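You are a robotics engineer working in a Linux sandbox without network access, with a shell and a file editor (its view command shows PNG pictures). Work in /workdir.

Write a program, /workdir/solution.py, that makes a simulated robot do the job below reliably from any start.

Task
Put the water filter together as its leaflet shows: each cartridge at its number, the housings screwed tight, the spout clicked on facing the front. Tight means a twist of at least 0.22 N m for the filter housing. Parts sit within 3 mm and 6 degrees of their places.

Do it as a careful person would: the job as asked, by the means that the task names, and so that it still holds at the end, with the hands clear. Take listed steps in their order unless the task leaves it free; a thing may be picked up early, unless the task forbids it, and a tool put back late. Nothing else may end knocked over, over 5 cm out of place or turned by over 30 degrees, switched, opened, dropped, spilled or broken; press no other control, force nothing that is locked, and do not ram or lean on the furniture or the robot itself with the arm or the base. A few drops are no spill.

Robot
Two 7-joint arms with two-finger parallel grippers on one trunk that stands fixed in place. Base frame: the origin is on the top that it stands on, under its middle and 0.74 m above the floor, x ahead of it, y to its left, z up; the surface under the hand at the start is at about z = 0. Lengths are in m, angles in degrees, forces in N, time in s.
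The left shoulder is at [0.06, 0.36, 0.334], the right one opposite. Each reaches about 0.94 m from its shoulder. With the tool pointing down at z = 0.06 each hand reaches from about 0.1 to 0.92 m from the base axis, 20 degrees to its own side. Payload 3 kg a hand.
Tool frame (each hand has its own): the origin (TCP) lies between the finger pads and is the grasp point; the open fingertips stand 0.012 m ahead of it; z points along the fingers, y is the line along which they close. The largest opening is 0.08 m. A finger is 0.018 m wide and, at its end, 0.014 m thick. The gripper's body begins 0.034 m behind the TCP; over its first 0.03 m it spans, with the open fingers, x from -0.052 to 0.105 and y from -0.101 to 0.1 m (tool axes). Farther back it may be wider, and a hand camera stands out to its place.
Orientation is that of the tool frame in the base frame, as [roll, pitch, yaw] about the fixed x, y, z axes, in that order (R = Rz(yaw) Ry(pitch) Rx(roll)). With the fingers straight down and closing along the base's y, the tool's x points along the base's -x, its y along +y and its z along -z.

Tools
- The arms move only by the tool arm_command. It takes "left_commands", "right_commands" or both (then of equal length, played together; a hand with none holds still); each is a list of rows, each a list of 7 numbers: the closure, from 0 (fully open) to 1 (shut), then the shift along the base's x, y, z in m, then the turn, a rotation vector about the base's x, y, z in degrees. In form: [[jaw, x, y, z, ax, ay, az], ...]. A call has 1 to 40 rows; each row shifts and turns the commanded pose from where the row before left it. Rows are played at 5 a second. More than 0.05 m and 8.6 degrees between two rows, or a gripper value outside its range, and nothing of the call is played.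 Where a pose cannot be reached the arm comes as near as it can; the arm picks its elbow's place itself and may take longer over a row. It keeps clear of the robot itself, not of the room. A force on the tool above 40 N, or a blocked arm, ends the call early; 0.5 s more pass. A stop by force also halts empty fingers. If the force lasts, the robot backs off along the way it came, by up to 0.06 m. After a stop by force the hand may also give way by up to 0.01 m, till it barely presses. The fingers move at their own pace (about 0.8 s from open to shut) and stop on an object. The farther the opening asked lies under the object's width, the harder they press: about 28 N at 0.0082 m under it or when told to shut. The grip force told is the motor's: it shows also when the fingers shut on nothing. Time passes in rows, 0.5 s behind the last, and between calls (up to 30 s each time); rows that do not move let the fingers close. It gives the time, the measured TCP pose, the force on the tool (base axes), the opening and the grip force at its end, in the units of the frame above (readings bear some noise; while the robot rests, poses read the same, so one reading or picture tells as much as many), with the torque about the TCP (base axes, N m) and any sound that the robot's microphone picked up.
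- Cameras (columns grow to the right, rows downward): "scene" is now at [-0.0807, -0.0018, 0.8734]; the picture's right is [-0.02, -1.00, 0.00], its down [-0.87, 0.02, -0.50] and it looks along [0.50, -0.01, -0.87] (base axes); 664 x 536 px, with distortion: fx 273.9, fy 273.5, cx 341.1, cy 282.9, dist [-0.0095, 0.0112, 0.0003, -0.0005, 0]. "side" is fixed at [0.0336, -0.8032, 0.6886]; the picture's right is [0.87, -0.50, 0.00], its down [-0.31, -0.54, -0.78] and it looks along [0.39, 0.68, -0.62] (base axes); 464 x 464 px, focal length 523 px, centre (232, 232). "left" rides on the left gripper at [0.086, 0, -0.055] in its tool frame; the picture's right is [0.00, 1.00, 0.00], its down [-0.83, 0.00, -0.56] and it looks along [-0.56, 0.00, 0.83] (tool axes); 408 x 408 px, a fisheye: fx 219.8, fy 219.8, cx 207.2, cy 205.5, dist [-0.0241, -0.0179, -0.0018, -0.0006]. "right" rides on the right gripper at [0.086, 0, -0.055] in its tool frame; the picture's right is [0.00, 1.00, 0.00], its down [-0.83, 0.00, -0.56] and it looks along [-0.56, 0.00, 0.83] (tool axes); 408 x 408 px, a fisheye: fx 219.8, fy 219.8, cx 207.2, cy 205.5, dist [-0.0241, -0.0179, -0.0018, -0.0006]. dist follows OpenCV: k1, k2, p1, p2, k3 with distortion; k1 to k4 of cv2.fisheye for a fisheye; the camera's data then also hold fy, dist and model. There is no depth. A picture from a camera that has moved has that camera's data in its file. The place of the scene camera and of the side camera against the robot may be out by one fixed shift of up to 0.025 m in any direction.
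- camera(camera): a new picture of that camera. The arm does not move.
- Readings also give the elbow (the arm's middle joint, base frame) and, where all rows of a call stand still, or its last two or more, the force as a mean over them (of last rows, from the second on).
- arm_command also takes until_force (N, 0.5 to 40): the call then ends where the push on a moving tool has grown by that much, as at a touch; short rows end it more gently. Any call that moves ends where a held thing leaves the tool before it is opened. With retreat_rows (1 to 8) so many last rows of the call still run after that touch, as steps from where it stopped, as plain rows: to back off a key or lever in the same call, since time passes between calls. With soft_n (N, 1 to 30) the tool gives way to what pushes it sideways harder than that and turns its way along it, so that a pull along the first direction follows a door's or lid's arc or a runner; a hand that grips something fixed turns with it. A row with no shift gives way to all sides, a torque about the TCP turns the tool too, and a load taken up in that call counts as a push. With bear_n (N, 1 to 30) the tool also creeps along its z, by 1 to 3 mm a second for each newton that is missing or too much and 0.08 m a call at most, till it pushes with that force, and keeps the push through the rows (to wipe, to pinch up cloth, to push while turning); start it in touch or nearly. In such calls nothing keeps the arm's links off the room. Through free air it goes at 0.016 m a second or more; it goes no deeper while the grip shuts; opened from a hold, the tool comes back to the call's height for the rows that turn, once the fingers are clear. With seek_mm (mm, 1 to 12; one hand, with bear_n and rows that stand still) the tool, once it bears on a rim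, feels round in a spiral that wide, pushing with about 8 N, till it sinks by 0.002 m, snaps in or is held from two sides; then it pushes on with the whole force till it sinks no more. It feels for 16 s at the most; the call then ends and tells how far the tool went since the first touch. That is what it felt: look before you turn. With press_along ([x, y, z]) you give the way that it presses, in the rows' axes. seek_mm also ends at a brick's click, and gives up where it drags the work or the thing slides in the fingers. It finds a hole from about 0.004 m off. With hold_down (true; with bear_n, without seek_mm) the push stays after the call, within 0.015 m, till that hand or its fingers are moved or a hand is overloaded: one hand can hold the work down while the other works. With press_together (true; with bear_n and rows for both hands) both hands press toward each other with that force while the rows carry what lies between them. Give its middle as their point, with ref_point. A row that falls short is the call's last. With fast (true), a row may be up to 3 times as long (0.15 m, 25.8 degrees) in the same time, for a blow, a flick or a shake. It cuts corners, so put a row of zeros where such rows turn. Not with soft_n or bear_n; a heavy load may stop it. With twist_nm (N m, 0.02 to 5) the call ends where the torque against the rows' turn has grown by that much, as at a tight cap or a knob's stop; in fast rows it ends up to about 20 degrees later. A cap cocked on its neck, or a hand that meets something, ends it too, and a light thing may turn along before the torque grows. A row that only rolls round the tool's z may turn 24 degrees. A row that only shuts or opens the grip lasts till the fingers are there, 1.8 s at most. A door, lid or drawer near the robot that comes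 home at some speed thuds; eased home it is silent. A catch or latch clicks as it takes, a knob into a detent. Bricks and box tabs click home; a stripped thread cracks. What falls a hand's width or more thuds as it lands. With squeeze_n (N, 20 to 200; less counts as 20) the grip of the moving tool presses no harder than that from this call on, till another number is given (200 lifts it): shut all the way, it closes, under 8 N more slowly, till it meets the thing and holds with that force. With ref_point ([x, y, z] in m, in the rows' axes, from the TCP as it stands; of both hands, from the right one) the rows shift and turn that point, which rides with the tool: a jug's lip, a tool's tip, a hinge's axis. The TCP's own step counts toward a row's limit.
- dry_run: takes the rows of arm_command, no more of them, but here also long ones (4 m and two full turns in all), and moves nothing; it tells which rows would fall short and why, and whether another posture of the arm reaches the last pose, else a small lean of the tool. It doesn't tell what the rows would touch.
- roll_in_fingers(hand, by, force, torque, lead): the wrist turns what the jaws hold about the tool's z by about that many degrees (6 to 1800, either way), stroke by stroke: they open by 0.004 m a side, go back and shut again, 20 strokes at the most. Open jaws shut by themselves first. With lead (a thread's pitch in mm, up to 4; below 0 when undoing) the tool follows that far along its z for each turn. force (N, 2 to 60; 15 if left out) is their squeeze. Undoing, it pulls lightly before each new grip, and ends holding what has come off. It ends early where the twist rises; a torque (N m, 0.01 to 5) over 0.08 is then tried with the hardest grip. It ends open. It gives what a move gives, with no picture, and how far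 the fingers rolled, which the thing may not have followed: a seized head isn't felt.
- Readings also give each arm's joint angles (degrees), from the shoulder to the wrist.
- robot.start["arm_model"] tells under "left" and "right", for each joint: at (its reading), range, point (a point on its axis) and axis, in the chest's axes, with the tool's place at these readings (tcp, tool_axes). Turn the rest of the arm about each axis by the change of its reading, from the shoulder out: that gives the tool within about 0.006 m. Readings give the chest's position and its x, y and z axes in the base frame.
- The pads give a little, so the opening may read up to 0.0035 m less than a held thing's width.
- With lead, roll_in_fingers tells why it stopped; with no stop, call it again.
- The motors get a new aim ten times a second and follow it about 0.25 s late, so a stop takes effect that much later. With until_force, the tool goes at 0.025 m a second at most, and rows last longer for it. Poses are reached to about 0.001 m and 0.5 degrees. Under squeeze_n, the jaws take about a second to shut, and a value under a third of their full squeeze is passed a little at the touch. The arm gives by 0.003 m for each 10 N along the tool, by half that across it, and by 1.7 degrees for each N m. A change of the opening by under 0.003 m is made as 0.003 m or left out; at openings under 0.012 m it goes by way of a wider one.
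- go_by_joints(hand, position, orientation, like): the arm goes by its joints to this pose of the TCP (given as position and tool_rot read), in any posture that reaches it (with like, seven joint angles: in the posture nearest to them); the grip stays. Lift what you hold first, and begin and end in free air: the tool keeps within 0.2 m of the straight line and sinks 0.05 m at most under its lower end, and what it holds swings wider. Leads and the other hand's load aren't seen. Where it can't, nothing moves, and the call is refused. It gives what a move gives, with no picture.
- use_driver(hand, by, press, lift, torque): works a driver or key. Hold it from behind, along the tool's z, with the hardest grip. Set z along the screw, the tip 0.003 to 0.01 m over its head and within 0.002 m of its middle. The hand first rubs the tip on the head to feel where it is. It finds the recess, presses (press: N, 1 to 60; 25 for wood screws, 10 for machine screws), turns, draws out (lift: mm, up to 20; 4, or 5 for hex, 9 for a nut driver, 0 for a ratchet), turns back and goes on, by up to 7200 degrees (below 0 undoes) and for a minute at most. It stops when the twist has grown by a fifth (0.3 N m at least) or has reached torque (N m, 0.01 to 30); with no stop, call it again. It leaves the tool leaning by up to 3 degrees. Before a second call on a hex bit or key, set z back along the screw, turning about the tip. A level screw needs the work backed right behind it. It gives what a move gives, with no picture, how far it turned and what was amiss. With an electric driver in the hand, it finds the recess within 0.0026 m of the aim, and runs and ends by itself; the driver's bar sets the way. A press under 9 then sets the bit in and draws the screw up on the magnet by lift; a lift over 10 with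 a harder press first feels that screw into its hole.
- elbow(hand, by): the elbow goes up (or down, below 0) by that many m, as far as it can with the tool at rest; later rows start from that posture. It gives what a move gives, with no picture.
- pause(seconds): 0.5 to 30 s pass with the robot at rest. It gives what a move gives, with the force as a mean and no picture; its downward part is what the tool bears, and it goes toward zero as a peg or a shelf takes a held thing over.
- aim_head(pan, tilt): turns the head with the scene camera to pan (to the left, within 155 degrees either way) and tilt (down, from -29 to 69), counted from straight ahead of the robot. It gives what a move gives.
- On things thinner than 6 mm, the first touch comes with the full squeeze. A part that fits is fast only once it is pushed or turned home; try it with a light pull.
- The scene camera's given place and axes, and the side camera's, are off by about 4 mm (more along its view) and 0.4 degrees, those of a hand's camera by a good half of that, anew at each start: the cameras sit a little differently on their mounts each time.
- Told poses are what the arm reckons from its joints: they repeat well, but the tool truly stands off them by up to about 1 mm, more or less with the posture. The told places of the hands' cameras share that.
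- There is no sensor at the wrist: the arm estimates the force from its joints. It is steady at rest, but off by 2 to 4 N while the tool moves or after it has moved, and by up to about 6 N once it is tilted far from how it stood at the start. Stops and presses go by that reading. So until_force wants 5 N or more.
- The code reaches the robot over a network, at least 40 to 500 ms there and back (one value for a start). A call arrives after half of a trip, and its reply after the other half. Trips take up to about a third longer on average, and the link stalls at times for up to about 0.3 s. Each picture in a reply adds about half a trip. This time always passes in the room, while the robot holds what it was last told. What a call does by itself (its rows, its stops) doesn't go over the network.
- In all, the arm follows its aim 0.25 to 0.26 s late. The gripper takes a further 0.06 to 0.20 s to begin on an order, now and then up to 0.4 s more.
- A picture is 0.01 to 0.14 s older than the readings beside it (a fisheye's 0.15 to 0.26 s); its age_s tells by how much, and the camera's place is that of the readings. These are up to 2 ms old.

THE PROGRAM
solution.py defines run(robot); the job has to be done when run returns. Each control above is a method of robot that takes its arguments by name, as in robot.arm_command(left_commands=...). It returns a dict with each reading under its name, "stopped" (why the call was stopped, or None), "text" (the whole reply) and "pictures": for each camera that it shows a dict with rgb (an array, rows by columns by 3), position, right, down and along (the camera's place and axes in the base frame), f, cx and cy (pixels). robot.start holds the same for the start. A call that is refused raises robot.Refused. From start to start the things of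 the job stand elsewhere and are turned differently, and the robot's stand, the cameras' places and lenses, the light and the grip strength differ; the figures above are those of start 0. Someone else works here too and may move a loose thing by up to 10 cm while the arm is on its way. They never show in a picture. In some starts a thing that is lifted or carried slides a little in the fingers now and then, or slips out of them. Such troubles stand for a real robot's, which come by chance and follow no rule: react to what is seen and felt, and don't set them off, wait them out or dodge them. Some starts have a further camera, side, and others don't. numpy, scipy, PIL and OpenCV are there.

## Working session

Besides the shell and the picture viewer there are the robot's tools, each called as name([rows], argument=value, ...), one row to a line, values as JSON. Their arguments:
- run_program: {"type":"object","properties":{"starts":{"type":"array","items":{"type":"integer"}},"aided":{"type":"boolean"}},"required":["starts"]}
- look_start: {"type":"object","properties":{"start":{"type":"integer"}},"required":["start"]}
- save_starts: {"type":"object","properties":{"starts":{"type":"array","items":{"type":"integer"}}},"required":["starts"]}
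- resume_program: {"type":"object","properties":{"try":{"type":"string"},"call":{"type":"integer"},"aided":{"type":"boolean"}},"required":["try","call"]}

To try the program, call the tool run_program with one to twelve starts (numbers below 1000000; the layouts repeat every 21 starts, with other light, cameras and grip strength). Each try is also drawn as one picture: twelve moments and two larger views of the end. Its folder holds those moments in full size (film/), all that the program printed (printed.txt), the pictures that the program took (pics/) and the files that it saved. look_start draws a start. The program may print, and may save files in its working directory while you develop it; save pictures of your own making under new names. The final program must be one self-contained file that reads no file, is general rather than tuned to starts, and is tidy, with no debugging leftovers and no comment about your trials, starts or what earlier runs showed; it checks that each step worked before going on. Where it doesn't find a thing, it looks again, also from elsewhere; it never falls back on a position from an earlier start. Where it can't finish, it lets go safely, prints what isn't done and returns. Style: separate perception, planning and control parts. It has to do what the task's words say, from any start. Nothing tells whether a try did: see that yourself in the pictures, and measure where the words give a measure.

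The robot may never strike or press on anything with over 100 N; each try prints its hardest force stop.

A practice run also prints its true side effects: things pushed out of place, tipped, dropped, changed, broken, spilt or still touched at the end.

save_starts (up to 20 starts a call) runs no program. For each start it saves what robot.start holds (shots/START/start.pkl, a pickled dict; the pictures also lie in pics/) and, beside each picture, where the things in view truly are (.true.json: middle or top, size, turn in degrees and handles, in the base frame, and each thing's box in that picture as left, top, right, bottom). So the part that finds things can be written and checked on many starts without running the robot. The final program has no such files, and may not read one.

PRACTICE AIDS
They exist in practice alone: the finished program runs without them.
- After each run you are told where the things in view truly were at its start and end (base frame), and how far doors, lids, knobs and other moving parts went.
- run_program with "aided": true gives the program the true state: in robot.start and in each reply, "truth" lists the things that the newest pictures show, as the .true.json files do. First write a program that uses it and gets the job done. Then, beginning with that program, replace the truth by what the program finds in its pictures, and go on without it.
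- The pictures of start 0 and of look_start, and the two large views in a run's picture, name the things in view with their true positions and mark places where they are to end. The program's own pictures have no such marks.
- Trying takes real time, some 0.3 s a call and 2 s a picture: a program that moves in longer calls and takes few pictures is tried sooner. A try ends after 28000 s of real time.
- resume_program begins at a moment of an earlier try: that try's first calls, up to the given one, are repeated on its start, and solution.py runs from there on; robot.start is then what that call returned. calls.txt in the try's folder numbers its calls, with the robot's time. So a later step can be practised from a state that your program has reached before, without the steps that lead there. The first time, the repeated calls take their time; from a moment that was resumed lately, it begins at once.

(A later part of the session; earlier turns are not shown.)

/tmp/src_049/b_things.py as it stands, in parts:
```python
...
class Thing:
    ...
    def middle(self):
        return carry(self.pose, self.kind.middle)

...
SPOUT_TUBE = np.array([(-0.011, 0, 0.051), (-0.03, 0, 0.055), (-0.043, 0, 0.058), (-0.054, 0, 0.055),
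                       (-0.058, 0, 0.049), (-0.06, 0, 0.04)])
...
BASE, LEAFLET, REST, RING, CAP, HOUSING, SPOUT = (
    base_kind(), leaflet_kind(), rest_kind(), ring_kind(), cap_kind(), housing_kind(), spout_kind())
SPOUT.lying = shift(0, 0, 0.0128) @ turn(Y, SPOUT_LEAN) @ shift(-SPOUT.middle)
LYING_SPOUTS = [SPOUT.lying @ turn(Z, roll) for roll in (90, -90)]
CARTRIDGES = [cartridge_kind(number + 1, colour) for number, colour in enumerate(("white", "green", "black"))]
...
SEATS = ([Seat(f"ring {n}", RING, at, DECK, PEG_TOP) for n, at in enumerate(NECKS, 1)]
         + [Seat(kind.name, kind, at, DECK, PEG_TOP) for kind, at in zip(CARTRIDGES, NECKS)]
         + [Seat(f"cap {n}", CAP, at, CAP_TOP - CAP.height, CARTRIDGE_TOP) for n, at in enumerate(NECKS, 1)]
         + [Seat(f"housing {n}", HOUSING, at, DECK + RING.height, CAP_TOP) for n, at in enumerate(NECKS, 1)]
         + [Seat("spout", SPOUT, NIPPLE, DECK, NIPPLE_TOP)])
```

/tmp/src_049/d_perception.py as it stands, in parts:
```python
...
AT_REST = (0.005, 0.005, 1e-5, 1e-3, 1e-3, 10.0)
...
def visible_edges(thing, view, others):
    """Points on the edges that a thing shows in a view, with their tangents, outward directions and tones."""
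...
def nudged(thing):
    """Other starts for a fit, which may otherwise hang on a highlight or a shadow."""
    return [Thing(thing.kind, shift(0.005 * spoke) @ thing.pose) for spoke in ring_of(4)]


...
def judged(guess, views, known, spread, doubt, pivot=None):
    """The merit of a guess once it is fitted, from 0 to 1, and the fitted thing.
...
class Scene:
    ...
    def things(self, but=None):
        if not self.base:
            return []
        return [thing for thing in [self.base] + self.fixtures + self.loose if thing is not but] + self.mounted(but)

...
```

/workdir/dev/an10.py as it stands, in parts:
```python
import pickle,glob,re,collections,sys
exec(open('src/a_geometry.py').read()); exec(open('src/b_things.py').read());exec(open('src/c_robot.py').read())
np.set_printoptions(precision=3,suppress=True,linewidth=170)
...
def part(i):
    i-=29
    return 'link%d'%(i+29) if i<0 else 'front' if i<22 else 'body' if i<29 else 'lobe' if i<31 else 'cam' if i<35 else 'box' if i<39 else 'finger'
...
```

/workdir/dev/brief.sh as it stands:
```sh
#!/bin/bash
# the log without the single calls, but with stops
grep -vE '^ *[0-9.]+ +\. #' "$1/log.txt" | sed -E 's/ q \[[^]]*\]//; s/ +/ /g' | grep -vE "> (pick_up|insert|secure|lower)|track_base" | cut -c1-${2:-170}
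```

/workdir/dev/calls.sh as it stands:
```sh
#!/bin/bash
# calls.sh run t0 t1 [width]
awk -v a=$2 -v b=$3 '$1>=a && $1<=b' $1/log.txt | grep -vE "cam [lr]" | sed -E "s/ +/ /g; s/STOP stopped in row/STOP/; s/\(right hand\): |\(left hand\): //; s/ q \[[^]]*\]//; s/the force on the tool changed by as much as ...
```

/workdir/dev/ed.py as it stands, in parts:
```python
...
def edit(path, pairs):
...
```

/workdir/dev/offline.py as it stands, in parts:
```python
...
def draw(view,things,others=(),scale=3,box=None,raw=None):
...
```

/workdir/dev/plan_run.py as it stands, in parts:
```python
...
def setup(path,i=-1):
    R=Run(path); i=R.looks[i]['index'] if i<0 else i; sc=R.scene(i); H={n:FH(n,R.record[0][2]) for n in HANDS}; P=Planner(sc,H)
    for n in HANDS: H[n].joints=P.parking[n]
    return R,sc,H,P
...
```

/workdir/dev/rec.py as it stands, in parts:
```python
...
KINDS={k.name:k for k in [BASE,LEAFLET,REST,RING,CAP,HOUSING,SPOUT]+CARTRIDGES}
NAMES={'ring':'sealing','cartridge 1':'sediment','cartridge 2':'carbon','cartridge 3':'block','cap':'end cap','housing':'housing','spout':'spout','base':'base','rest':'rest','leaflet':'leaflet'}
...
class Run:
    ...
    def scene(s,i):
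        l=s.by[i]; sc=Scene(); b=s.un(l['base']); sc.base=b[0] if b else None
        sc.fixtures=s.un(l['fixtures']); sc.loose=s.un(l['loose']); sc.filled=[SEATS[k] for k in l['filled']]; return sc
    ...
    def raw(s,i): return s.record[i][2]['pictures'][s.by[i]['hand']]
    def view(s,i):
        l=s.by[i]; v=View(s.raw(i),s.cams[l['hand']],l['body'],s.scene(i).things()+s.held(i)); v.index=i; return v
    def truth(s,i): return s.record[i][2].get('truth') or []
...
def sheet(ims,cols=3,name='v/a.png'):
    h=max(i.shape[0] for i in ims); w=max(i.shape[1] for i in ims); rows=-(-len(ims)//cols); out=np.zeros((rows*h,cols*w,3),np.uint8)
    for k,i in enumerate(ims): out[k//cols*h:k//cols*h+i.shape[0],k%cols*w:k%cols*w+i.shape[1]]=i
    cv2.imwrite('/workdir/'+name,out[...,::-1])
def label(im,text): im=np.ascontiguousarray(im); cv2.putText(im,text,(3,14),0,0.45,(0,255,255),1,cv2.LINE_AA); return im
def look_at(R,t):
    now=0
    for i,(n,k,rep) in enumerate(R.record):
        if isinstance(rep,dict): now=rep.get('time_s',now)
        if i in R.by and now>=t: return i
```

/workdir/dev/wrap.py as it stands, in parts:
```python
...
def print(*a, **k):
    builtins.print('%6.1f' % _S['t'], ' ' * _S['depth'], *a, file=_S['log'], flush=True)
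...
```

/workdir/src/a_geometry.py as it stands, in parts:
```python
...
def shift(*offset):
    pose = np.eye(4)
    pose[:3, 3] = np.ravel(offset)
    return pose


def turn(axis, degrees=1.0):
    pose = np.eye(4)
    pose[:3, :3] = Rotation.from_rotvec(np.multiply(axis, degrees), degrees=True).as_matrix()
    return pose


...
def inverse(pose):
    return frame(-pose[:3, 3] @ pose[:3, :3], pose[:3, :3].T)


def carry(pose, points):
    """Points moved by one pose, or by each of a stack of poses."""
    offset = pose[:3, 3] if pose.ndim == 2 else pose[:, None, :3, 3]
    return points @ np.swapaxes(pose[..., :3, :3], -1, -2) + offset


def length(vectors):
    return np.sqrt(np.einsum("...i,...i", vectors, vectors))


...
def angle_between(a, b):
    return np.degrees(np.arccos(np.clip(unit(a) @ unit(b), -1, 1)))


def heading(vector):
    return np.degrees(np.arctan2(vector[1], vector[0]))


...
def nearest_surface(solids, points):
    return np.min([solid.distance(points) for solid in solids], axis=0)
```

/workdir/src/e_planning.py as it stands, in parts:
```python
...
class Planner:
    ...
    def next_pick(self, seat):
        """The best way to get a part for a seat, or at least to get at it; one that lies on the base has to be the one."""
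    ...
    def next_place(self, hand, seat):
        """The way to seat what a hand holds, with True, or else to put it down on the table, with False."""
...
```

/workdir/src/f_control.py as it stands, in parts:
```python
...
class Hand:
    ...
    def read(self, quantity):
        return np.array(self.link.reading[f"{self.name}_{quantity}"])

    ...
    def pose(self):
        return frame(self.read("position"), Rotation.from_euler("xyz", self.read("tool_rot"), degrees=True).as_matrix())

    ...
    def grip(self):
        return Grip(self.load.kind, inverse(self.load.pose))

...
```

```bash
cd /workdir; for r in runs/041_start1 runs/041_start13 runs/041_start3 runs/042_start14 runs/042_start15 runs/042_start18 runs/042_start19 runs/043_start40 runs/047_start28 runs/049_start43 runs/049_start49; do echo "== $r"; grep -B2 "passed its limit" $r/log.txt | sed -E "s/ +/ /g; s/STOP stopped in row/STOP/; s/\(right hand\): |\(left hand\): //; s/the force on the tool passed its limit at//; s/\(the readings.*//; s/\[ /[/g; s/ \]/]/g; s/'//g; s/(-?0\. )+0\.\]/0]/" | cut -c1-190; done
```

```text
== runs/041_start1
 254.9 . #128 arm r 5 x [0. 0. -3.9 0. 0. -23.4] {until_force: 14} -> [321.5 216.2 60.2] [179.9 0.5 -113.8] F [4.1 0. 29.2] Mz 0.46 gap 45.1 0.1 
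 256.5 . #129 arm r 5 x [0. 0. -3.7 -0. -0.2 22.8] {until_force: 14} -> [320.3 218.9 60.] [180. 0.6 -92.8] F [1.7 4.1 36.6] Mz -0.53 gap 45.1 0.1 
 258.0 . #130 arm r 5 x [0. 0. -3.5 0. 0.2 -22.2] {until_force: 14} -> [321.1 217.7 60.3] [179.8 0.2 -104.3] F [0. -1. 1.9] Mz 0.13 gap 45.1 0.5 STOP 5  44 N 
--
 770.1 . #469 arm l 5 x [0. 0. -6. 0.1 -0. 23.8] {until_force: 14} -> [319.8 212.7 67.2] [-180. -0.1 82.] F [0.4 0.5 1.4] Mz -0.03 gap 45.6 0.1 
 771.6 . #470 arm l 5 x [0. 0. -6. 0. 0. -23.8] {until_force: 14} -> [319.7 213.1 65.8] [-179.9 0. 74.1] F [0.2 0.2 1.5] Mz 0.12 gap 45.6 0.1 STOP 3 the arm was blocked (arm near the robots 
 772.8 . #471 arm l 2 x [0. 0. -6. 0. -0. 8.1] {until_force: 14} -> [319.4 213.3 60.2] [-180. -0.1 81.4] F [-0.2 -0.4 3.6] Mz 0.04 gap 45.6 0.0 STOP 2  44 N 
--
 870.4 . #537 arm l 2 x [0. 0. -4.1 0. 0. -6.5] {until_force: 14} -> [321. 211.3 60.3] [-180. 0. 89.3] F [-2.7 1.6 8.7] Mz 0.01 gap 45.9 0.2 STOP 2 the force on the tool changed by as much a
 871.4 . #538 arm l 5 x [0. 0. -3.8 0. -0. 20.4] {until_force: 14} -> [321.3 211. 60.3] [-180. 0. 90.1] F [-0.6 1.4 5.1] Mz -0.12 gap 45.9 0.5 STOP 2 the force on the tool changed by as much
 872.4 . #539 arm l 1 x [0. 0. -3.8 -0. -0. -4.4] {until_force: 14} -> [321.6 210.5 60.3] [180. 0.1 88.2] F [-2.3 1.5 8.6] Mz -0.27 gap 45.6 0.6 STOP 1  47 N 
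--
 924.1 . #573 arm l 1 x [0. 0. -4.1 0. -0. 2.7] {until_force: 14} -> [319.7 212.5 60.4] [-180. -0.1 92.] F [-3.2 0.2 9.1] Mz 0.0 gap 45.9 0.2 STOP 1 the force on the tool changed by as much 
 925.1 . #574 arm l 5 x [0. 0. -3.9 -0. 0. -22.4] {until_force: 14} -> [319.8 211.8 60.2] [-180. 0. 91.2] F [-1.5 -0.5 5.] Mz 0.06 gap 45.6 0.0 STOP 2 the force on the tool changed by as muc
 926.2 . #575 arm l 1 x [0. 0. -3.7 0. 0. 2.4] {until_force: 14} -> [319.7 211.6 60.2] [179.9 0. 92.2] F [-0.7 0.7 2.1] Mz -0.05 gap 45.6 0.0 STOP 1  48 N 
== runs/041_start13
 273.7 . #171 cam r
 274.8 . #172 arm r 2 x [3.9 0.1 0. 0.2 -6.5 0.] -> [298.1 -67.9 73.4] [-175.1 -1.7 -91.] F [1.9 -0.5 0.6] Mz 0.03 gap 9.7 0.1 
 276.3 . #173 arm r 5 x [0. 0. -10] {until_force: 5} -> [298.3 -68. 67.5] [-175.2 -1.7 -91.] F [2.1 0.3 0.7] Mz 0.09 gap 9.7 0.0 STOP 5  75 N 
== runs/041_start3
 235.6 . #135 arm r 7 x [0.1 -0. -80.2 -0.1 -0.1 0.] -> [270.2 -67.2 80.] [-180. 0. -57.9] F [-0.1 -0.3 1.] Mz 0.12 gap 35.9 0.2 
 237.8 . #136 arm r 7 x [0. 0. -13. 0] {until_force: 6} -> [269.7 -67.7 66.5] [-180. 0.1 -57.8] F [-0.6 0.4 1.] Mz 0.11 gap 35.9 0.0 
 238.8 . #137 arm r 1 x [0. 0. -1. 0] -> [269.8 -67.7 66.3] [180. 0.1 -57.9] F [-0.9 0.6 2.2] Mz 0.09 gap 35.9 0.2 STOP 1  45 N 
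--
 942.8 . #493 arm r 3 x [0. 0. 0. -0. -0. -2.] -> [269.3 22.2 136.3] [179.9 -0.1 -89.2] F [-1.3 0.8 -4.5] Mz 0.4 gap 51.4 41.9 
 944.2 . #494 arm r 3 x [0. 0. 0. -0. -0. -2.] -> [269.3 22.2 136.3] [179.9 -0.5 -90.8] F [-0.5 -1.7 0.8] Mz 1.09 gap 51.4 41.0 
 946.0 . #495 arm r 1 x [0] -> [266.3 21.8 136.4] [-179.8 -0.3 -90.8] F [-7.9 -1.2 1.3] Mz 0.02 gap 62.4 0.1 STOP 1  45 N 
== runs/042_start14
 168.2 . #73 arm l 7 x [0. 0.1 -79.9 0.1 -0.1 -0.2] -> [370. 162.9 80.1] [179.8 0.1 -43.3] F [1.5 -0.2 0.9] Mz 0.02 gap 36.1 0.0 
 170.2 . #74 arm l 7 x [0. 0. -13. 0] {until_force: 6} -> [369.5 163.4 71.4] [179.9 0.1 -43.3] F [1. 0.6 2.4] Mz -0.02 gap 36.1 0.1 STOP 7 the force on the tool changed by as much as was ask
 171.4 . #75 arm l 1 x [0. 0. -1. 0] -> [369.4 163.5 71.5] [179.8 0.1 -43.3] F [0.6 -1.6 3.1] Mz 0.02 gap 36.1 0.0 STOP 1  41 N 
--
2151.1 . #909 arm l 6 x [-0.2 0. -29.9 -0.2 -0.1 0.2] {until_force: 9} -> [369.2 72. 162.9] [-179.7 0. 150.3] F [2.5 0.1 0.8] Mz -0.01 gap 0.0 23.3 
2152.7 . #910 arm l 9 x [0. 0. -17. 0] {until_force: 7} -> [369.9 71.5 159.4] [-179.7 0. 150.3] F [3. 0.3 1.5] Mz 0.02 gap 0.0 23.9 STOP 5 the force on the tool changed by as much as was ask
2154.8 . #911 arm l 16 x [0. 0. -30] {until_force: 33} -> [368.4 72.4 151.2] [180. -0.1 150.3] F [1.9 0.9 4.2] Mz -0.02 gap 0.2 1.4 STOP 8  62 N 
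== runs/042_start15
1712.6 . #872 arm r 3 x [0. 0. 0. -0. -0. -1.] -> [270.3 21.8 136.] [-180. -0.1 -91.6] F [3.2 1.3 0.] Mz 0.61 gap 51.8 34.0 
1713.8 . #873 arm r 3 x [0. 0. 0. -0. -0. -1.] -> [270.1 21.9 136.] [-180. -0.1 -92.5] F [0.7 3.3 -0.8] Mz 0.38 gap 51.8 34.2 
1715.2 . #874 arm r 3 x [0. 0. 0. -0. -0. -1.] -> [269.5 21.8 136.1] [180. -0.1 -93.5] F [-2.5 -4.1 6.5] Mz 0.25 gap 51.6 33.4 STOP 3  44 N 
--
2058.7 . #1030 arm r 16 x [0] -> [270.4 -70.1 136.3] [-180. -0.1 -87.2] F [6.3 -3.7 -2.8] Mz -0.15 gap 61.8 0.0 
2062.6 . #1031 arm r 16 x [0] -> [270. -71.6 136.7] [-179.9 -0.2 -87.3] F [7.4 -10.5 -0.9] Mz -0.12 gap 61.8 0.0 
2064.6 . #1032 arm r 16 x [0. 0. 0. 0. 0. -0.] -> [277.3 -76.2 136.1] [-179.9 -0.1 -88.2] F [3.4 5.4 -1.5] Mz -0.15 gap 62.1 0.0 STOP 7  41 N 
== runs/042_start18
 658.3 = track ring at [433.2 152.3 25.7] lean 89.4 | err [-0.8 -0.7 -0.3] true tilt 90 (0.2s)
 665.1 . #285 arm l 29 x [-1. -0. -141. 0.2 -0.5 -0.4] {until_force: 9} -> [434.1 152.9 72.] [179.2 -0.5 89.9] F [1.1 0.3 -0.5] Mz 0.06 gap 0.0 17.5 
 668.4 . #286 arm l 13 x [0. 0. -13. 0] {until_force: 7} -> [433.3 152.6 60.8] [179.3 -0.5 90.] F [2.7 -0.7 3.3] Mz -0.04 gap 0.0 0.1 STOP 13  40 N 
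== runs/042_start19
 935.8 = track cartridge 2 at [413.7 -35.8 16.8] lean 90.0 | err [-0.3 1.2 0.8] true tilt 90 (0.2s)
 943.1 . #436 arm r 29 x [-1.3 1.4 -140.2 -0.1 0.1 -0.4] {until_force: 9} -> [414.2 -37.6 55.6] [180. 0.2 -112.6] F [-1.4 -0.9 -1.2] Mz -0.04 gap 0.0 19.6 
 946.3 . #437 arm r 13 x [0. 0. -13. 0] {until_force: 7} -> [414.6 -37.1 45.1] [180. 0.1 -112.5] F [-1.1 -0.4 -1.3] Mz -0.03 gap 0.0 0.1 STOP 13  40 N 
== runs/043_start40
1095.8 . #575 arm r 3 x [0. 0. 0. 0. -0. -1.] -> [318.5 -18.2 136.1] [-180. -0.1 -89.3] F [1.2 -5.9 -0.8] Mz 0.22 gap 51.3 41.6 
1097.3 . #576 arm r 3 x [0. 0. 0. 0. -0. -1.] -> [318.5 -18.2 136.1] [180. -0.2 -90.1] F [0.7 -5.5 -0.5] Mz 0.56 gap 51.3 41.5 
1098.9 . #577 arm r 1 x [0] -> [318.1 -18.6 136.] [-179.7 -0.1 -90.1] F [2.9 0.3 -9.4] Mz -0.5 gap 56.2 1.4 STOP 1  52 N 
== runs/047_start28
2185.7 . #977 cam r
2185.7 = track housing at [217. -206.7 26.] lean 90.0 | err [-1. -0.7 -0.] true tilt 90 (0.2s)
2188.9 . #978 arm r 10 x [-23. 15.4 -39.3 -0. -0.1 0.3] {until_force: 9} -> [218.1 -207.1 33.2] [-169. -34.6 126.8] F [-0.3 0.6 -0.3] Mz -0.01 gap 69.6 0.1 STOP 10  40 N 
2188.9 housing 2: the right hand was stopped: stopped in row 10  40 N 
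--
2609.1 . #1165 arm l 1 x [0] {squeeze_n: 40} -> [268.7 -15.4 137.3] [-179.9 0. -150.1] F [0.5 -3.1 -1.4] Mz 0.13 gap 51.6 40.1 
2614.4 . #1166 arm l 23 x [0. 0. -1.1 0.1 -0.2 -133.7] {twist_nm: 0.45} -> [268.3 -16.4 136.1] [-179.7 0.2 75.8] F [-4.2 0.5 1.8] Mz 0.09 gap 51.6 40.1 
2615.5 . #1167 arm l 3 x [0. 0. 0. -0. -0. -2.] -> [267.9 -16.4 136.1] [-179.7 0.2 74.9] F [-2.5 2.6 1.6] Mz 0.02 gap 51.6 39.7 STOP 2  41 N 
== runs/049_start43
 428.7 . #185 arm r 7 x [0. 0. -13. 0] {until_force: 6} -> [321.1 121.1 71.5] [-179.9 0.2 -68.6] F [0.3 2.5 1.8] Mz -0.02 gap 36.1 0.2 STOP 7 the force on the tool changed by as much as was 
 429.9 . #186 arm r 1 x [0. 0. -1. 0] -> [321.2 121.1 71.5] [-179.9 0.2 -68.6] F [0.4 1.8 3.8] Mz -0.02 gap 36.1 0.7 
 431.3 . #187 arm r 1 x [0] -> [321.3 120.9 71.7] [180. 0.2 -68.6] F [0.6 1.6 1.2] Mz -0.04 gap 45.1 0.0 STOP 1  40 N 
 433.2 . #188 arm r 3 x [0. 0. -6. -0. 0. -11.8] {until_force: 14} -> [321.5 121.8 71.3] [-180. 0.3 -77.] F [-0.5 1.7 1.8] Mz 0.0 gap 45.1 0.2 STOP 3 the force on the tool changed by as much
 434.6 . #189 arm r 5 x [0. 0. -6. 0. -0.1 20.6] {until_force: 14} -> [321.2 122.7 71.6] [179.9 0.2 -74.9] F [1.2 0.2 1.2] Mz -0.07 gap 45.1 0.0 STOP 2  40 N 
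== runs/049_start49
2440.9 . #1009 arm r 3 x [0. 0. 0. 0. 0. -2.] -> [269.9 71.4 136.1] [-179.9 0. -90.4] F [-0.4 0.7 -1.9] Mz 0.28 gap 52.0 26.4 
2442.4 . #1010 arm r 3 x [0. 0. 0. 0. -0. -1.] -> [269.9 71.4 136.2] [-179.9 0. -91.4] F [1.2 1.5 -1.9] Mz 0.71 gap 52.0 27.1 
2444.0 . #1011 arm r 3 x [0. 0. 0. 0. -0. -1.] -> [269.6 71.4 136.2] [-180. -0.1 -92.4] F [-2. -3.5 2.8] Mz 0.01 gap 51.8 26.8 STOP 3  42 N 
```

```bash
cd /workdir; dev/calls.sh runs/049_start44 2195 2290 200 | grep -v "go_" | head -60; cat dev/q29.py
```

```text
2195.4 . #1030 arm r 7 x [67. 38.4 142.9 0] -> [388. -241. 162.5] [-171.2 27.1 48.7] F [-0.7 -1.1 -0.5] Mz -0.01 gap 37.8 0.1 
2195.4 = track spout at [298. -261.6 12.8] lean 94.0 yaw -46.3 | err [-1. 1.4 2.8] tt 95 yaw -168.0 (0.1s)
2195.4 = next_pick <left [319.3 -275.2 19.2] tilt -28 yaw -136 cost 321> (1.9s)
2195.4 > pick_up <left [319.3 -275.2 19.2] tilt -28 yaw -136 cost 321>
2199.6 . #1032 arm l 1 x [0] -> [459.5 420.3 359.8] [180. -21.9 179.8] F [-1.3 -1. 0.2] Mz -0.07 gap 37.8 0.0 
2209.7 = track spout at [302.1 -261.5 12.8] lean 94.0 yaw -50.5 | err [3.1 1.5 2.8] tt 95 yaw -168.0 (0.1s)
2213.0 . #1039 arm l 11 x [-37.7 -42.8 -109.9 0.1 0.1 -4.3] -> [339.7 -262.9 59.8] [-179.7 28. 39.6] F [0. 0. 1.2] Mz -0.03 gap 37.8 0.1 
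2213.0 spout: the spout is no longer where it was
2213.0 > recover 
2215.1 . #1041 arm l 5 x [42.3 34.2 102.2 0] -> [382.4 -228.9 162.1] [-179.8 28. 39.7] F [-1.1 -0.7 1.6] Mz -0.14 gap 37.8 0.0 
2215.1 > survey 
2243.0 = find_parts 
2243.0 = next_pick <right [319.7 -274.8 19.2] tilt -28 yaw -135 cost 574> (1.8s)
2243.0 > pick_up <right [319.7 -274.8 19.2] tilt -28 yaw -135 cost 574>
2269.8 = track spout at [297.4 -262.4 12.8] lean 94.0 yaw -45.5 | err [-1.6 0.6 2.8] tt 95 yaw -168.0 (0.7s)
2273.7 . #1064 arm r 11 x [-42.8 -41.5 -110.3 0.1 0.1 0.1] -> [333.6 -260.4 59.1] [179.9 28. 44.3] F [-1.1 -2.5 2.5] Mz 0.16 gap 37.8 0.0 
2273.7 spout: the spout is no longer where it was
2273.7 > recover 
2275.8 . #1066 arm r 5 x [39. 38.4 102.9 0] -> [372. -222.1 162.5] [-179.8 27.9 44.8] F [-0.1 -2.6 -0.9] Mz -0.16 gap 37.8 0.1 
2275.8 > survey 
# crops of a kind around its true place in the looks of one survey, with what the search finds:  run time kind
exec(open('/workdir/dev/rec.py').read())
R=Run(sys.argv[1]); i0=look_at(R,float(sys.argv[2])); kind=KINDS[sys.argv[3]]; sv=R.by[i0]['survey']
idx=R.tagged('survey',sv); views=[R.view(i) for i in idx]; sc=R.scene(idx[-1]); sc.fallen={kind}
t0=time.time(); sc.find_parts(views,[]); print('%.0fs'%(time.time()-t0),idx)
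tr={x['name']+str(np.round(x['centre'],2)):x for i in idx for x in R.truth(i) if NAMES[kind.name] in x['name']}
for x in tr.values(): print('true',x['centre'],x['tilt'],x['yaw'])
mine=[t for t in sc.loose if t.kind is kind]
for t in mine: print('found',centre(t),round(t.lean),R.err(t,idx)[0])
x=max(tr.values(),key=lambda x:x['tilt']); c=np.array(x['centre']); ims=[]
for v in views:
    p=v.project(c[None])[0]
    if 0<p[0]<408 and 0<p[1]<408:
        h=int(np.clip(220*0.07/length(v.pose[:3,3]-c),25,80))
        ims.append(label(cv2.resize(draw(v,mine,sc.things(),4,(c,h),R.raw(v.index)['rgb']),(300,300),interpolation=cv2.INTER_AREA),str(v.index)))
sheet(ims[:8],4)
```

```bash
cd /workdir; cat > dev/q60.py <<'E'
# the looks at given times, with the believed part drawn:  run kind t1 t2 ...
exec(open('/workdir/dev/rec.py').read())
R=Run(sys.argv[1]); kind=KINDS[sys.argv[2]]; ims=[]
for t in sys.argv[3:]:
    i=look_at(R,float(t)); v=R.view(i); sc=R.scene(i); part=min((p for p in sc.loose if p.kind is kind),key=lambda p:length(p.middle-R.by[i]['tool'][:3,3]))
    others=sc.things(but=part)
    print(t,i,[round(judged(g,[v],others,AT_REST,0.004)[0],2) for g in [part]+nudged(part)],len(visible_edges(part,v,others)[0]),[ (x['centre'],x['tilt'],x['yaw']) for x in R.truth(i) if NAMES[kind.name] in x['name']])
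    ims.append(label(cv2.resize(draw(v,[part],others,4,(part.middle,110),R.raw(i)['rgb']),(420,420),interpolation=cv2.INTER_AREA),str(t)))
sheet(ims,3)
E
OPENBLAS_NUM_THREADS=1 timeout 300 python dev/q60.py runs/049_start44 spout 2195 2209 2212.5 2269 2273 2337; grep -n "DROP\|^ *[0-9.]* *spout:" runs/049_start44/log.txt | tail -14 | cut -c1-120
```

```text
2195 1031 [np.float64(0.2), np.float64(0.2), np.float64(0.25), np.float64(0.27), np.float64(0.14)] 82 [([0.299, -0.263, 0.01], 95, 102.0)]
2209 1038 [np.float64(0.3), np.float64(0.32), np.float64(0.31), np.float64(0.24), np.float64(0.22)] 84 [([0.299, -0.263, 0.01], 95, 102.0)]
2212.5 1040 [np.float64(0.24), np.float64(0.17), np.float64(0.17), np.float64(0.24), np.float64(0.17)] 79 [([0.299, -0.263, 0.01], 95, 102.0)]
2269 1063 [np.float64(0.2), np.float64(0.23), np.float64(0.2), np.float64(0.18), np.float64(0.13)] 84 [([0.299, -0.263, 0.01], 95, 102.0)]
2273 1065 [np.float64(0.21), np.float64(0.21), np.float64(0.09), np.float64(0.19), np.float64(0.2)] 78 [([0.299, -0.263, 0.01], 95, 102.0)]
459: 555.7    DROP down cartridge 2 at [270.4  23.4 174.1]
518: 644.5    DROP lift cartridge 3 at [410.3 416.  134. ]
715: 876.1    DROP travel cap at [ 535.2 -273.7  259.4]
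825:1017.6    DROP travel cap at [233.2 -91.7 167.1]
1052:1351.2    DROP travel housing at [ 282.7 -162.6  208.3]
1445:2087.5    DROP travel spout at [ 420.2 -175.9  167.5]
1446:2087.5   spout: dropped on purpose
1535:2213.0   spout: the spout is no longer where it was
1570:2273.7   spout: the spout is no longer where it was
1608:2336.9   spout: the spout is no longer where it was
1644:2398.9   spout: the spout is no longer where it was
1659:2414.6   spout: go_by_joints was refused: it found no way there; nothing moved
1708:2501.5   spout: the spout is no longer where it was
1741:2560.2   spout: the spout is no longer where it wasTraceback (most recent call last):
  File "/workdir/dev/q60.py", line 5, in <module>
    i=look_at(R,float(t)); v=R.view(i); sc=R.scene(i); part=min((p for p in sc.loose if p.kind is kind),key=lambda p:length(p.middle-R.by[i]['tool'][:3,3]))
                                                            ~~~^^^^^^^^^^^^^^^^^^^^^^^^^^^^^^^^^^^^^^^^^^^^^^^^^^^^^^^^^^^^^^^^^^^^^^^^^^^^^^^^^^^^^^^^^^^^^
ValueError: min() iterable argument is empty
```

View /workdir/v/a.png

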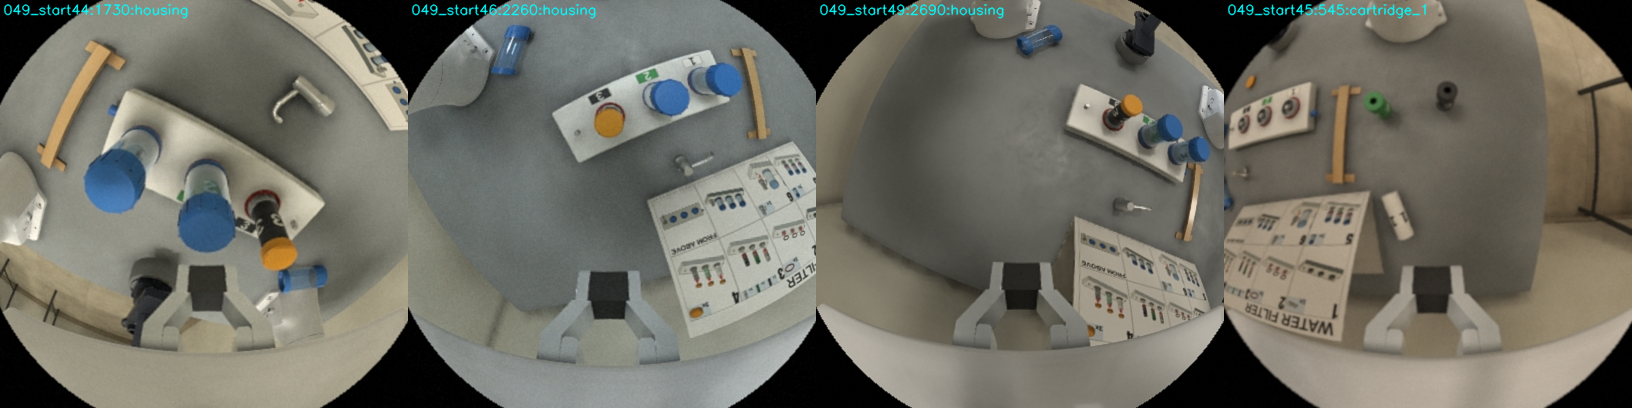

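```bash
cd /workdir; OPENBLAS_NUM_THREADS=1 timeout 300 python dev/q60.py runs/049_start44 spout 2195 2209 2212.5 2269 2273 >/dev/null; dev/brief.sh runs/049_start44 | awk '$1>=2087 && $1<2196' | grep -v "^ *[0-9.]* *>" | cut -c1-150
```

```text
2087.5 DROP travel spout at [ 420.2 -175.9 167.5]
2087.5 spout: dropped on purpose
2112.5 = find_parts 
2112.5 = next_pick <right [ 343.1 -179. 19.2] tilt -28 yaw -172 cost 325> (2.1s)
2146.0 = track spout at [ 333.7 -153.7 12.8] lean 94.0 yaw -83.4 | err [-0.3 1.3 2.8] true tilt 95 yaw 155.0 (0.1s)
2149.3 = track spout at [ 334.2 -154.6 12.8] lean 94.0 yaw -83.3 | err [0.2 0.4 2.8] true tilt 95 yaw 155.0 (0.1s)
2155.9 = check_load in tool [-0.3 0.2 6.9] [52.8 -0.1] spout at [ 415.6 -143.8 159.5] lean 95.1 yaw -82.4 | err [ 2.6 0.2 -0.5] true tilt 95 yaw 155.0
2155.9 = next_place <right [ 322.6 -282.3 18.8] tilt -28 yaw 153 cost 199> False (0.7s)
2160.4 = check_load in tool [0.1 0.2 6.1] [52.9 -0.1] spout at [ 332.7 -259.6 168.1] lean 94.4 yaw -119.9 | err [ 2.7 -1.6 0.1] true tilt 94 yaw 58.0 
2169.4 = track spout at [ 332.5 -255.4 12.8] lean 94.0 yaw -125.3 | err [ 0.5 -1.4 2.8] true tilt 95 yaw 117.0 (0.7s)
2169.4 = next_pick <right [ 323.2 -278.9 19.2] tilt -28 yaw 145 cost 535> (1.7s)
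2173.2 = track spout at [ 332.1 -253.7 12.8] lean 94.0 yaw -121.3 | err [0.1 0.3 2.8] true tilt 95 yaw 117.0 (0.1s)
2176.5 = track spout at [ 332. -254.9 12.8] lean 94.0 yaw -120.9 | err [-0. -0.9 2.8] true tilt 95 yaw 117.0 (0.6s)
2184.0 = check_load in tool [-0.3 0.1 6.3] [52.7 0. ] spout at [ 398.3 -303. 159.7] lean 94.9 yaw -120.2 | err [ 2.3 -1. -0.3] true tilt 95 yaw 118.0 
2184.0 = next_place <right [ 322.7 -278.3 18.3] tilt -28 yaw -132 cost 239> False (0.4s)
2186.6 = check_load in tool [0.6 0. 6.3] [52.7 0. ] spout at [ 303.4 -261.9 167.3] lean 94.0 yaw -45.1 | err [2.4 2.1 0.3] true tilt 94 yaw 135.0 (0.1
2195.4 = track spout at [ 298. -261.6 12.8] lean 94.0 yaw -46.3 | err [-1. 1.4 2.8] true tilt 95 yaw -168.0 (0.1s)
2195.4 = next_pick <left [ 319.3 -275.2 19.2] tilt -28 yaw -136 cost 321> (1.9s)
```

View /workdir/v/a.png

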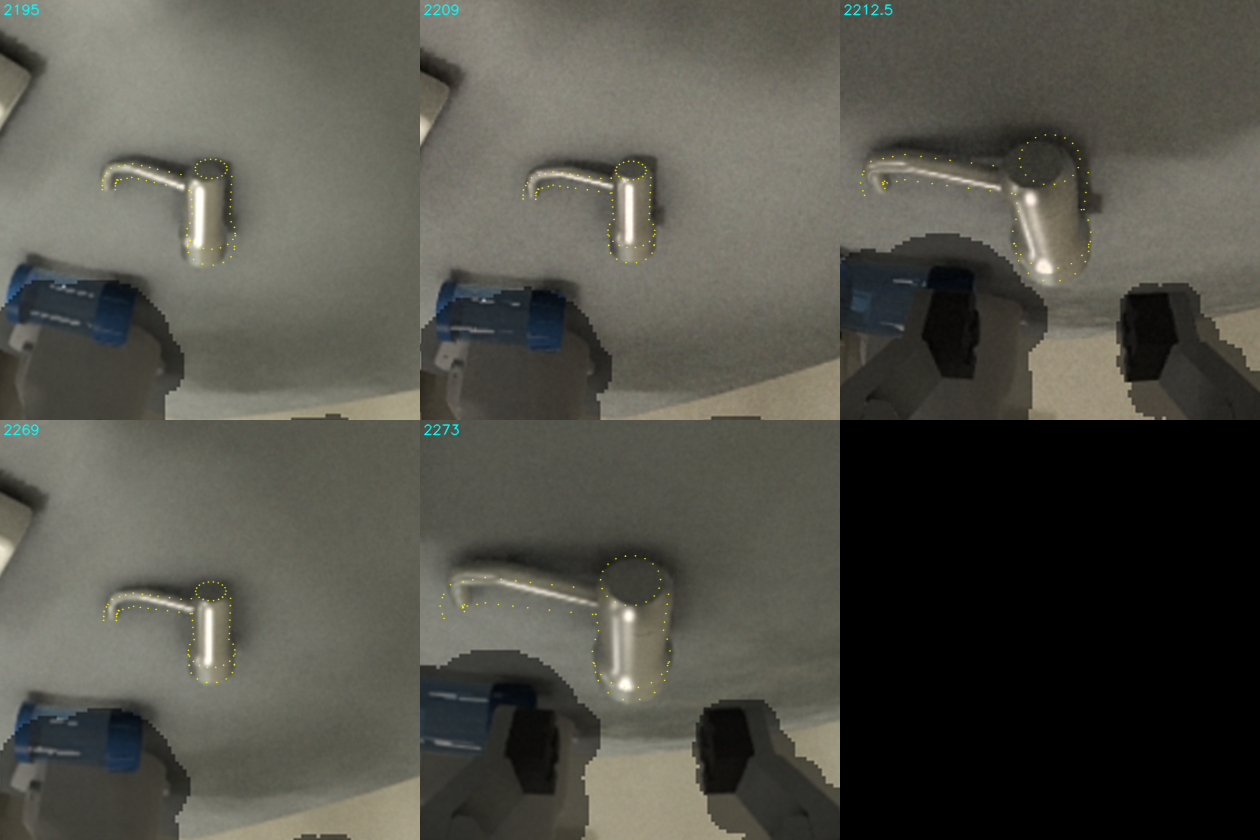

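```bash
cd /workdir; cat dev/q34.py; echo ----; cat dev/q53.py; echo ----; cat dev/scn.py; echo ----; cat dev/q56.py; echo ---; cat dev/plan_run.py; cat dev/offline.py | head -20
```

```text
import sys; A=sys.argv[1:]; sys.argv=sys.argv[:1]
exec(open('/workdir/dev/plan_run.py').read())
for a in A:
    run,t,name=a.split(':'); run='runs/'+run; R=Run(run); i0=look_at(R,float(t)); idx=R.tagged('survey',R.by[i0]['survey']); del R
    R,sc,H,P=setup(run,idx[-1]); kind=KINDS[name.replace('_',' ')]; sc.fallen={kind}; sc.find_parts([R.view(i) for i in idx],[])
    mine=[p for p in sc.loose if p.kind is kind]; part=max(mine,key=lambda p:p.lean); sc.loose=[p for p in sc.loose if p.kind is not kind or p is part]
    seat=[s for s in SEATS if s not in sc.filled and s.kind is kind][0]
    print(a,'in base',carry(inverse(sc.base.pose),part.middle)*1e3,'lean %.0f head %.0f'%(part.lean,heading(part.pose[:2,2])))
    for k in range(4):
        t0=time.time()
        try: r=P.next_pick(seat)
        except Setback as e: print('  ',e); break
        if not r.grip: print('   shove',sh(r),'from part',(r.tool[:3,3]-part.middle)*1e3,'way',r.way_out*1e3,'%.0fs'%(time.time()-t0)); break
        h=H[r.hand]; h.joints=r.joints; sc.loose.remove(r.part); h.load=Thing(r.part.kind,inverse(r.grip.tool))
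        try: p,seated=P.next_place(r.hand,seat)
        except Setback as e: print('  ',sh(r),e); break
        print('  ',r.part.kind.name,sh(r),'->',sh(p),'seated' if seated else 'lean %.0f'%Thing(kind,p.target).lean,'%.0fs'%(time.time()-t0)); h.load=None; h.joints=P.parking[r.hand]
        if seated: break
        sc.loose.append(Thing(r.part.kind,p.target)); part=sc.loose[-1]; P.failed.append(p)
    del R
----
import sys; A=sys.argv[1:]; sys.argv=sys.argv[:1]
exec(open('/workdir/dev/plan_run.py').read())
ims=[]
for a in A:
    run,t,name=a.split(':'); run='runs/'+run; R=Run(run); i0=look_at(R,float(t)); idx=R.tagged('survey',R.by[i0]['survey']); del R
    R,sc,H,P=setup(run,idx[-1]); kind=KINDS[name.replace('_',' ')]; sc.fallen={kind}; views=[R.view(i) for i in idx]; sc.find_parts(views,[])
    part=max([p for p in sc.loose if p.kind is kind],key=lambda p:p.lean); print(a,part.middle,'head %.0f'%heading(part.pose[:2,2]))
    pickle.dump(([(t.kind.name,t.pose) for t in [sc.base]+sc.fixtures],[(t.kind.name,t.pose) for t in sc.loose],[SEATS.index(s) for s in sc.filled],sc.loose.index(part),{k:v for k,v in R.record[0][2].items() if k not in('pictures','truth')}),open('/tmp/scene_%s_%s.pkl'%(run[5:],t),'wb'))
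    vs=[v for v in views if v.shows(part.middle[None],[])[0]]; v=min(vs,key=lambda v:length(v.project(part.middle[None])[0]-204))
    ims.append(label(R.raw(v.index)['rgb'].copy(),a)); del R
sheet(ims,4)
----
import sys; A=sys.argv[1:]; sys.argv=sys.argv[:1]
exec(open('/workdir/dev/plan_run.py').read())
def load(name):
    fx,lo,fi,k,start=pickle.load(open('/tmp/scene_%s.pkl'%name,'rb')); un=lambda ts:[Thing(KINDS[n],p) for n,p in ts]
    sc=Scene(); fx=un(fx); sc.base,sc.fixtures,sc.loose,sc.filled=fx[0],fx[1:],un(lo),[SEATS[i] for i in fi]
    H={n:FH(n,start) for n in HANDS}; P=Planner(sc,H)
    for n in HANDS: H[n].joints=P.parking[n]
    return sc,H,P,sc.loose[k]
def slack_parts(s,j,tb):
    m,r=s.arm.placed_balls(j,tb); links=len(s.arm.balls); c=s.caution
    def bt(a,b,rb): return (length(a[:,:,None]-b[:,None] if b.ndim==3 else a[:,:,None]-b)-rb).min(-1)
    walls=np.minimum(s.corner[0]-m[:,10:,0],m[:,10:,1]-s.corner[1])
    d=dict(ped=nearest_surface(s.pedestals,m[:,10:])-r[10:]-0.043*c,post=nearest_surface(POST,m[:,10:])-r[10:]-0.025*c+0.008,other=bt(m[:,10:],s.other_middles,s.other_radii)-r[10:]-0.05-0.035*c,
      self1=bt(m[:,21:],m[:,:10],r[:10])-r[21:]-0.005,self2=bt(m[:,links:],m[:,:21],r[:21])-r[links:]-0.025*c,table=m[:,5:25,2]-r[5:25]-0.06,wall=walls-r[10:]-0.02*c)
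    d={k:v.min(1) for k,v in d.items()}; d['lim']=(np.minimum(j-s.arm.low,s.arm.high-j).min(1)-3)*0.003; d['room']=s.room_gap(m[:,:links],r[:links])-0.015
    return d
----
exec(open('/workdir/dev/scn.py').read())
for a in A:
    sc,H,P,part=load(a); kind=part.kind; sc.loose=[p for p in sc.loose if p.kind is not kind or p is part]; seat=[s for s in SEATS if s not in sc.filled and s.kind is kind][0]; print(a,part.middle)
    for k in range(5):
        t0=time.time()
        try: r=P.next_pick(seat)
        except Setback as e: print('  ',e); break
        if not r.grip:
            print('   shove',sh(r),'from part',(r.tool[:3,3]-part.middle)*1e3,'way',r.way_out*1e3,'%.0fs'%(time.time()-t0)); part.pose=shift(0.8*r.way_out)@part.pose; P.failed.append(r); continue
        h=H[r.hand]; h.joints=r.joints; sc.loose.remove(r.part); h.load=Thing(r.part.kind,inverse(r.grip.tool))
        try: p,seated=P.next_place(r.hand,seat)
        except Setback as e: print('  ',sh(r),e); break
        print('  ',r.part.kind.name,sh(r),'->',sh(p),'seated' if seated else 'lean %.0f'%Thing(kind,p.target).lean,'%.0fs'%(time.time()-t0)); h.load=None; h.joints=P.parking[r.hand]
        if seated: break
        sc.loose.append(Thing(r.part.kind,p.target)); part=sc.loose[-1]; P.failed.append(p)
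---
# the planner on a scene that a run has recorded:  plan_run.py run [look index | -1] [seat count]
exec(open('/workdir/dev/rec.py').read())
class FH:
    def __init__(s,n,start): s.arm=Arm(n,start); s.load=None; s.gap=0.05; s.name=n
    grip=property(lambda s:Grip(s.load.kind,inverse(s.load.pose)))
def sh(a): return '<%s %s tilt %.0f yaw %.0f c%.0f>' % (a.hand[0], (a.tool[:3, 3] * 1e3).round(), angle_between(-a.tool[:3, 2], Z) * np.sign(a.tool[2, 0] + 1e-9), heading(-a.tool[:2, 0]), a.cost)
def setup(path,i=-1):
    R=Run(path); i=R.looks[i]['index'] if i<0 else i; sc=R.scene(i); H={n:FH(n,R.record[0][2]) for n in HANDS}; P=Planner(sc,H)
    for n in HANDS: H[n].joints=P.parking[n]
    return R,sc,H,P
def play(sc,H,P,count=13):
    for seat in [s for s in SEATS if s not in sc.filled][:count]:
        t0=time.time(); line=[]
        try:
            for k in range(5):
                r=P.next_pick(seat); h=H[r.hand]
                for n in HANDS:
                    if n!=r.hand: H[n].joints=P.parking[n]
                n1=len(P.route(r.hand,r.joints)); h.joints=r.joints; sc.loose.remove(r.part); h.load=Thing(r.part.kind,inverse(r.grip.tool))
                p,seated=P.next_place(r.hand,seat); n2=len(P.route(r.hand,p.joints)); h.joints=p.joints; h.load=None
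                line.append('%s%s %s%d -> %s%d'%(r.part.kind.name,' LYING' if r.part.lean>45 else '',sh(r),n1,sh(p),n2))
                if seated: break
                sc.loose.append(Thing(r.part.kind,p.target)); line[-1]+=" STAGED" if p.target[2,2]>0.5 else " RELAID"
        except Setback as e: line.append('FAIL %s'%e); [setattr(h,'load',None) for h in H.values()]
        sc.filled.append(seat)
        print('  ',seat.name,'%.1fs'%(time.time()-t0),'\n        '.join(line),flush=True)
if __name__=='__main__' and len(sys.argv)>1:
    R,sc,H,P=setup(sys.argv[1],int(sys.argv[2]) if len(sys.argv)>2 else -1); play(sc,H,P,int(sys.argv[3]) if len(sys.argv)>3 else 13)
import pickle,sys,time,glob,os
sys.path.insert(0,'/workdir'); sys.path.insert(0,'/workdir/dev')
from util_truth import truth
for f in sorted(glob.glob('/workdir/src/[a-z]_*.py')): exec(compile(open(f).read(),f,'exec'))
exec(open('/workdir/dev/truthlib.py').read())
np.set_printoptions(precision=3,suppress=True,linewidth=170)
def all_balls(start,reading,hand):
    out=[]
    for h in HANDS:
        arm=Arm(h,start); m,r=arm.placed_balls(reading[h+'_joint angles'],np.zeros((0,4)))
        out.append(np.c_[m[0],r])
        T=frame(reading[h+'_position'],Rotation.from_euler('xyz',reading[h+'_tool_rot'],degrees=True).as_matrix())
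        b=np.vstack([HAND_BALLS,finger_balls(reading[h+'_finger_gap'])]); out.append(np.c_[carry(T,b[:,:3]),b[:,3]])
        out.append(STAND_BALLS+(*arm.shoulder[:2],0,0))
    return np.vstack(out+[POST_BALLS])
def load_run(path):
    D=pickle.load(open(path+'/shots.pkl','rb')); things=true_things(D['truth']); cams={}
    for s in D['shots']:
        cam=cams.setdefault(s['hand'],Camera(s['picture']))
        s['view']=View(s['picture'],cam,all_balls(D['start'],s['reading'],s['hand']),[t for t in things if t.kind in (BASE,LEAFLET)] if s['tag']!='survey' else [])
```

```bash
cd /workdir; python - <<'E'
exec(open('dev/ed.py').read())
edit('src/b_things.py',[("LYING_SPOUTS = [SPOUT.lying @ turn(Z, roll) for roll in (90, -90)]","LYING_SPOUTS = [SPOUT.lying @ turn(Z, roll) for roll in (97.5, -97.5)]")])
E
OPENBLAS_NUM_THREADS=1 timeout 300 python dev/q60.py runs/049_start44 spout 2195 >/dev/null
cat > dev/q61.py <<'E'
# chains of plans for a spout that lies at random places:  run count seed
import sys; A=sys.argv[1:]; sys.argv=sys.argv[:1]
exec(open('/workdir/dev/plan_run.py').read())
R,sc,H,P=setup('runs/'+A[0]); del R; rng=np.random.default_rng(int(A[2])); seat=SEATS[-1]; print('base',sc.base.pose[:3,3])
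used=[]
for nm in 'direct_pick staged_pick relaid_pick'.split():
    def wrap(f,nm=nm):
        def g(s,*a,**k):
            r=f(s,*a,**k)
            if r: r.how=nm[:6]+'%.1f'%a[2]
            return r
        return g
    setattr(Planner,nm,wrap(getattr(Planner,nm)))
for n in range(int(A[1])):
    sc.filled=list(SEATS[:-1]); P.failed=[]; sc.loose=[]
    while True:
        part=Thing(SPOUT,shift(rng.uniform(0.2,0.5),rng.uniform(-0.4,0.3),0)@turn(Z,rng.uniform(0,360))@LYING_SPOUTS[rng.integers(2)])
        if nearest_surface(sc.things()+[a.pedestal for a in P.arms.values()],carry(part.pose,SPOUT.skin)).min()>0.002: break
    sc.loose=[part]; line='%s h%4.0f:'%((part.middle[:2]*1e3).round(),heading(part.pose[:2,2])); t0=time.time()
    for k in range(7):
        try: r=P.next_pick(seat)
        except Setback as e: line+=' FAIL '+str(e); break
        if not r.grip: line+=' shove'; part.pose=shift(0.8*r.way_out)@part.pose; P.failed.append(r); continue
        h=H[r.hand]; h.joints=r.joints; sc.loose.remove(r.part); h.load=Thing(SPOUT,shift(rng.normal(0,0.0007),0,rng.normal(0,0.0007))@turn(Y,rng.normal(0,1.2))@inverse(r.grip.tool)@turn(Z,rng.normal(0,2)))
        try: p,seated=P.next_place(r.hand,seat)
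        except Setback as e: line+=' FAIL '+str(e); h.load=None; break
        line+=' %s/%s%.0f>%s'%(r.how,r.hand[0],angle_between(-r.grip.tool[:3,2],Z),'SEAT' if seated else '%.0f'%Thing(SPOUT,p.target).lean); h.load=None; h.joints=P.parking[r.hand]
        if seated: break
        sc.loose.append(Thing(SPOUT,p.target)); part=sc.loose[-1]; P.failed.append(p)
    print(line,'%.0fs'%(time.time()-t0),flush=True)
E
python - <<'E'
exec(open('/workdir/dev/offline.py').read())
for p in LYING_SPOUTS: t=Thing(SPOUT,p); print(t.floor, carry(p,SPOUT_TUBE)[:,2]-0.00375, carry(p,np.array([-0.0245,0,0.0315])))
E
(OPENBLAS_NUM_THREADS=1 timeout 500 python dev/q61.py 049_start49 14 1 > /tmp/a1.txt 2>&1 &  OPENBLAS_NUM_THREADS=1 timeout 500 python dev/q61.py 047_start29 14 2 > /tmp/a2.txt 2>&1; wait); cat /tmp/a1.txt /tmp/a2.txt
```

```text
-0.0005877555305857495 [0.006 0.004 0.002 0.    0.    0.001] [-0.    -0.024  0.01 ]
-0.0005877555305857495 [0.006 0.004 0.002 0.    0.    0.001] [-0.     0.024  0.01 ]
base [ 0.268  0.071 -0.   ]
[ 361. -169.] h -76: staged1.0/r66>0 direct1.0/r25>SEAT 5s
[ 362. -206.] h  58: staged1.0/r66>0 direct1.0/r25>SEAT 5s
[ 338. -356.] h-129: relaid1.0/r108>94 staged1.0/l66>0 direct1.0/l40>SEAT 7s
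[ 257. -343.] h -52: relaid1.0/r55>94 staged1.0/r66>0 direct1.0/r25>SEAT 7s
[ 489. -295.] h 174: staged1.0/l66>0 direct1.0/l25>SEAT 5s
[ 449. -356.] h -63: staged1.0/r66>0 direct1.0/r40>SEAT 4s
[418.  58.] h 155: relaid1.0/l90>94 staged1.0/r66>0 direct1.0/r25>SEAT 6s
[399. -81.] h-149: relaid1.0/r90>94 staged1.0/r66>0 direct1.0/r40>SEAT 5s
[437. 131.] h-145: relaid1.0/l90>94 staged1.0/l66>0 direct1.0/l25>SEAT 7s
[ 454. -313.] h -96: staged1.0/r66>0 direct1.0/r40>SEAT 4s
[ 356. -184.] h 142: relaid1.0/l90>94 staged1.0/l66>0 direct1.0/l25>SEAT 7s
[424. -90.] h  75: staged1.0/r66>0 direct1.0/r25>SEAT 5s
[382. 203.] h -96: relaid1.0/l90>94 staged1.0/r66>0 direct1.0/r25>SEAT 7s
[402.  -1.] h  57: staged1.0/l66>0 direct1.0/l25>SEAT 5s
base [ 0.268 -0.027  0.   ]
[380. 110.] h  68: staged1.0/l66>0 direct1.0/r25>SEAT 4s
[390. 277.] h-114: relaid1.0/l90>94 staged1.0/l66>94 staged1.0/r66>0 direct1.0/r25>SEAT 10s
[459. -93.] h -39: relaid1.0/r108>94 staged1.0/l66>0 direct1.0/r25>SEAT 5s
[316. 282.] h-147: relaid1.0/l125>94 staged1.0/r66>0 direct1.0/r25>SEAT 6s
[351. 256.] h -90: staged1.0/r66>0 direct1.0/r45>SEAT 4s
[ 289. -393.] h -62: staged1.0/r66>0 direct1.0/r40>SEAT 5s
[ 202. -296.] h  76: shove FAIL no spout is within reach 23s
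[473. 273.] h  21: relaid1.0/l90>94 staged1.0/r66>0 direct1.0/r45>SEAT 7s
[ 384. -340.] h  92: staged1.0/r66>0 direct1.0/r25>SEAT 4s
[382. 277.] h  16: staged1.0/l66>0 direct1.0/r25>SEAT 5s
[490. 261.] h  88: shove staged1.0/l66>0 direct1.0/r25>SEAT 8s
[ 272. -293.] h 141: relaid1.0/r125>94 staged1.0/r66>0 direct1.0/r25>SEAT 6s
[ 259. -354.] h -61: staged1.0/r66>0 direct1.0/r25>SEAT 4s
[ 424. -370.] h-108: staged1.0/r66>0 direct1.0/r25>SEAT 4s
```

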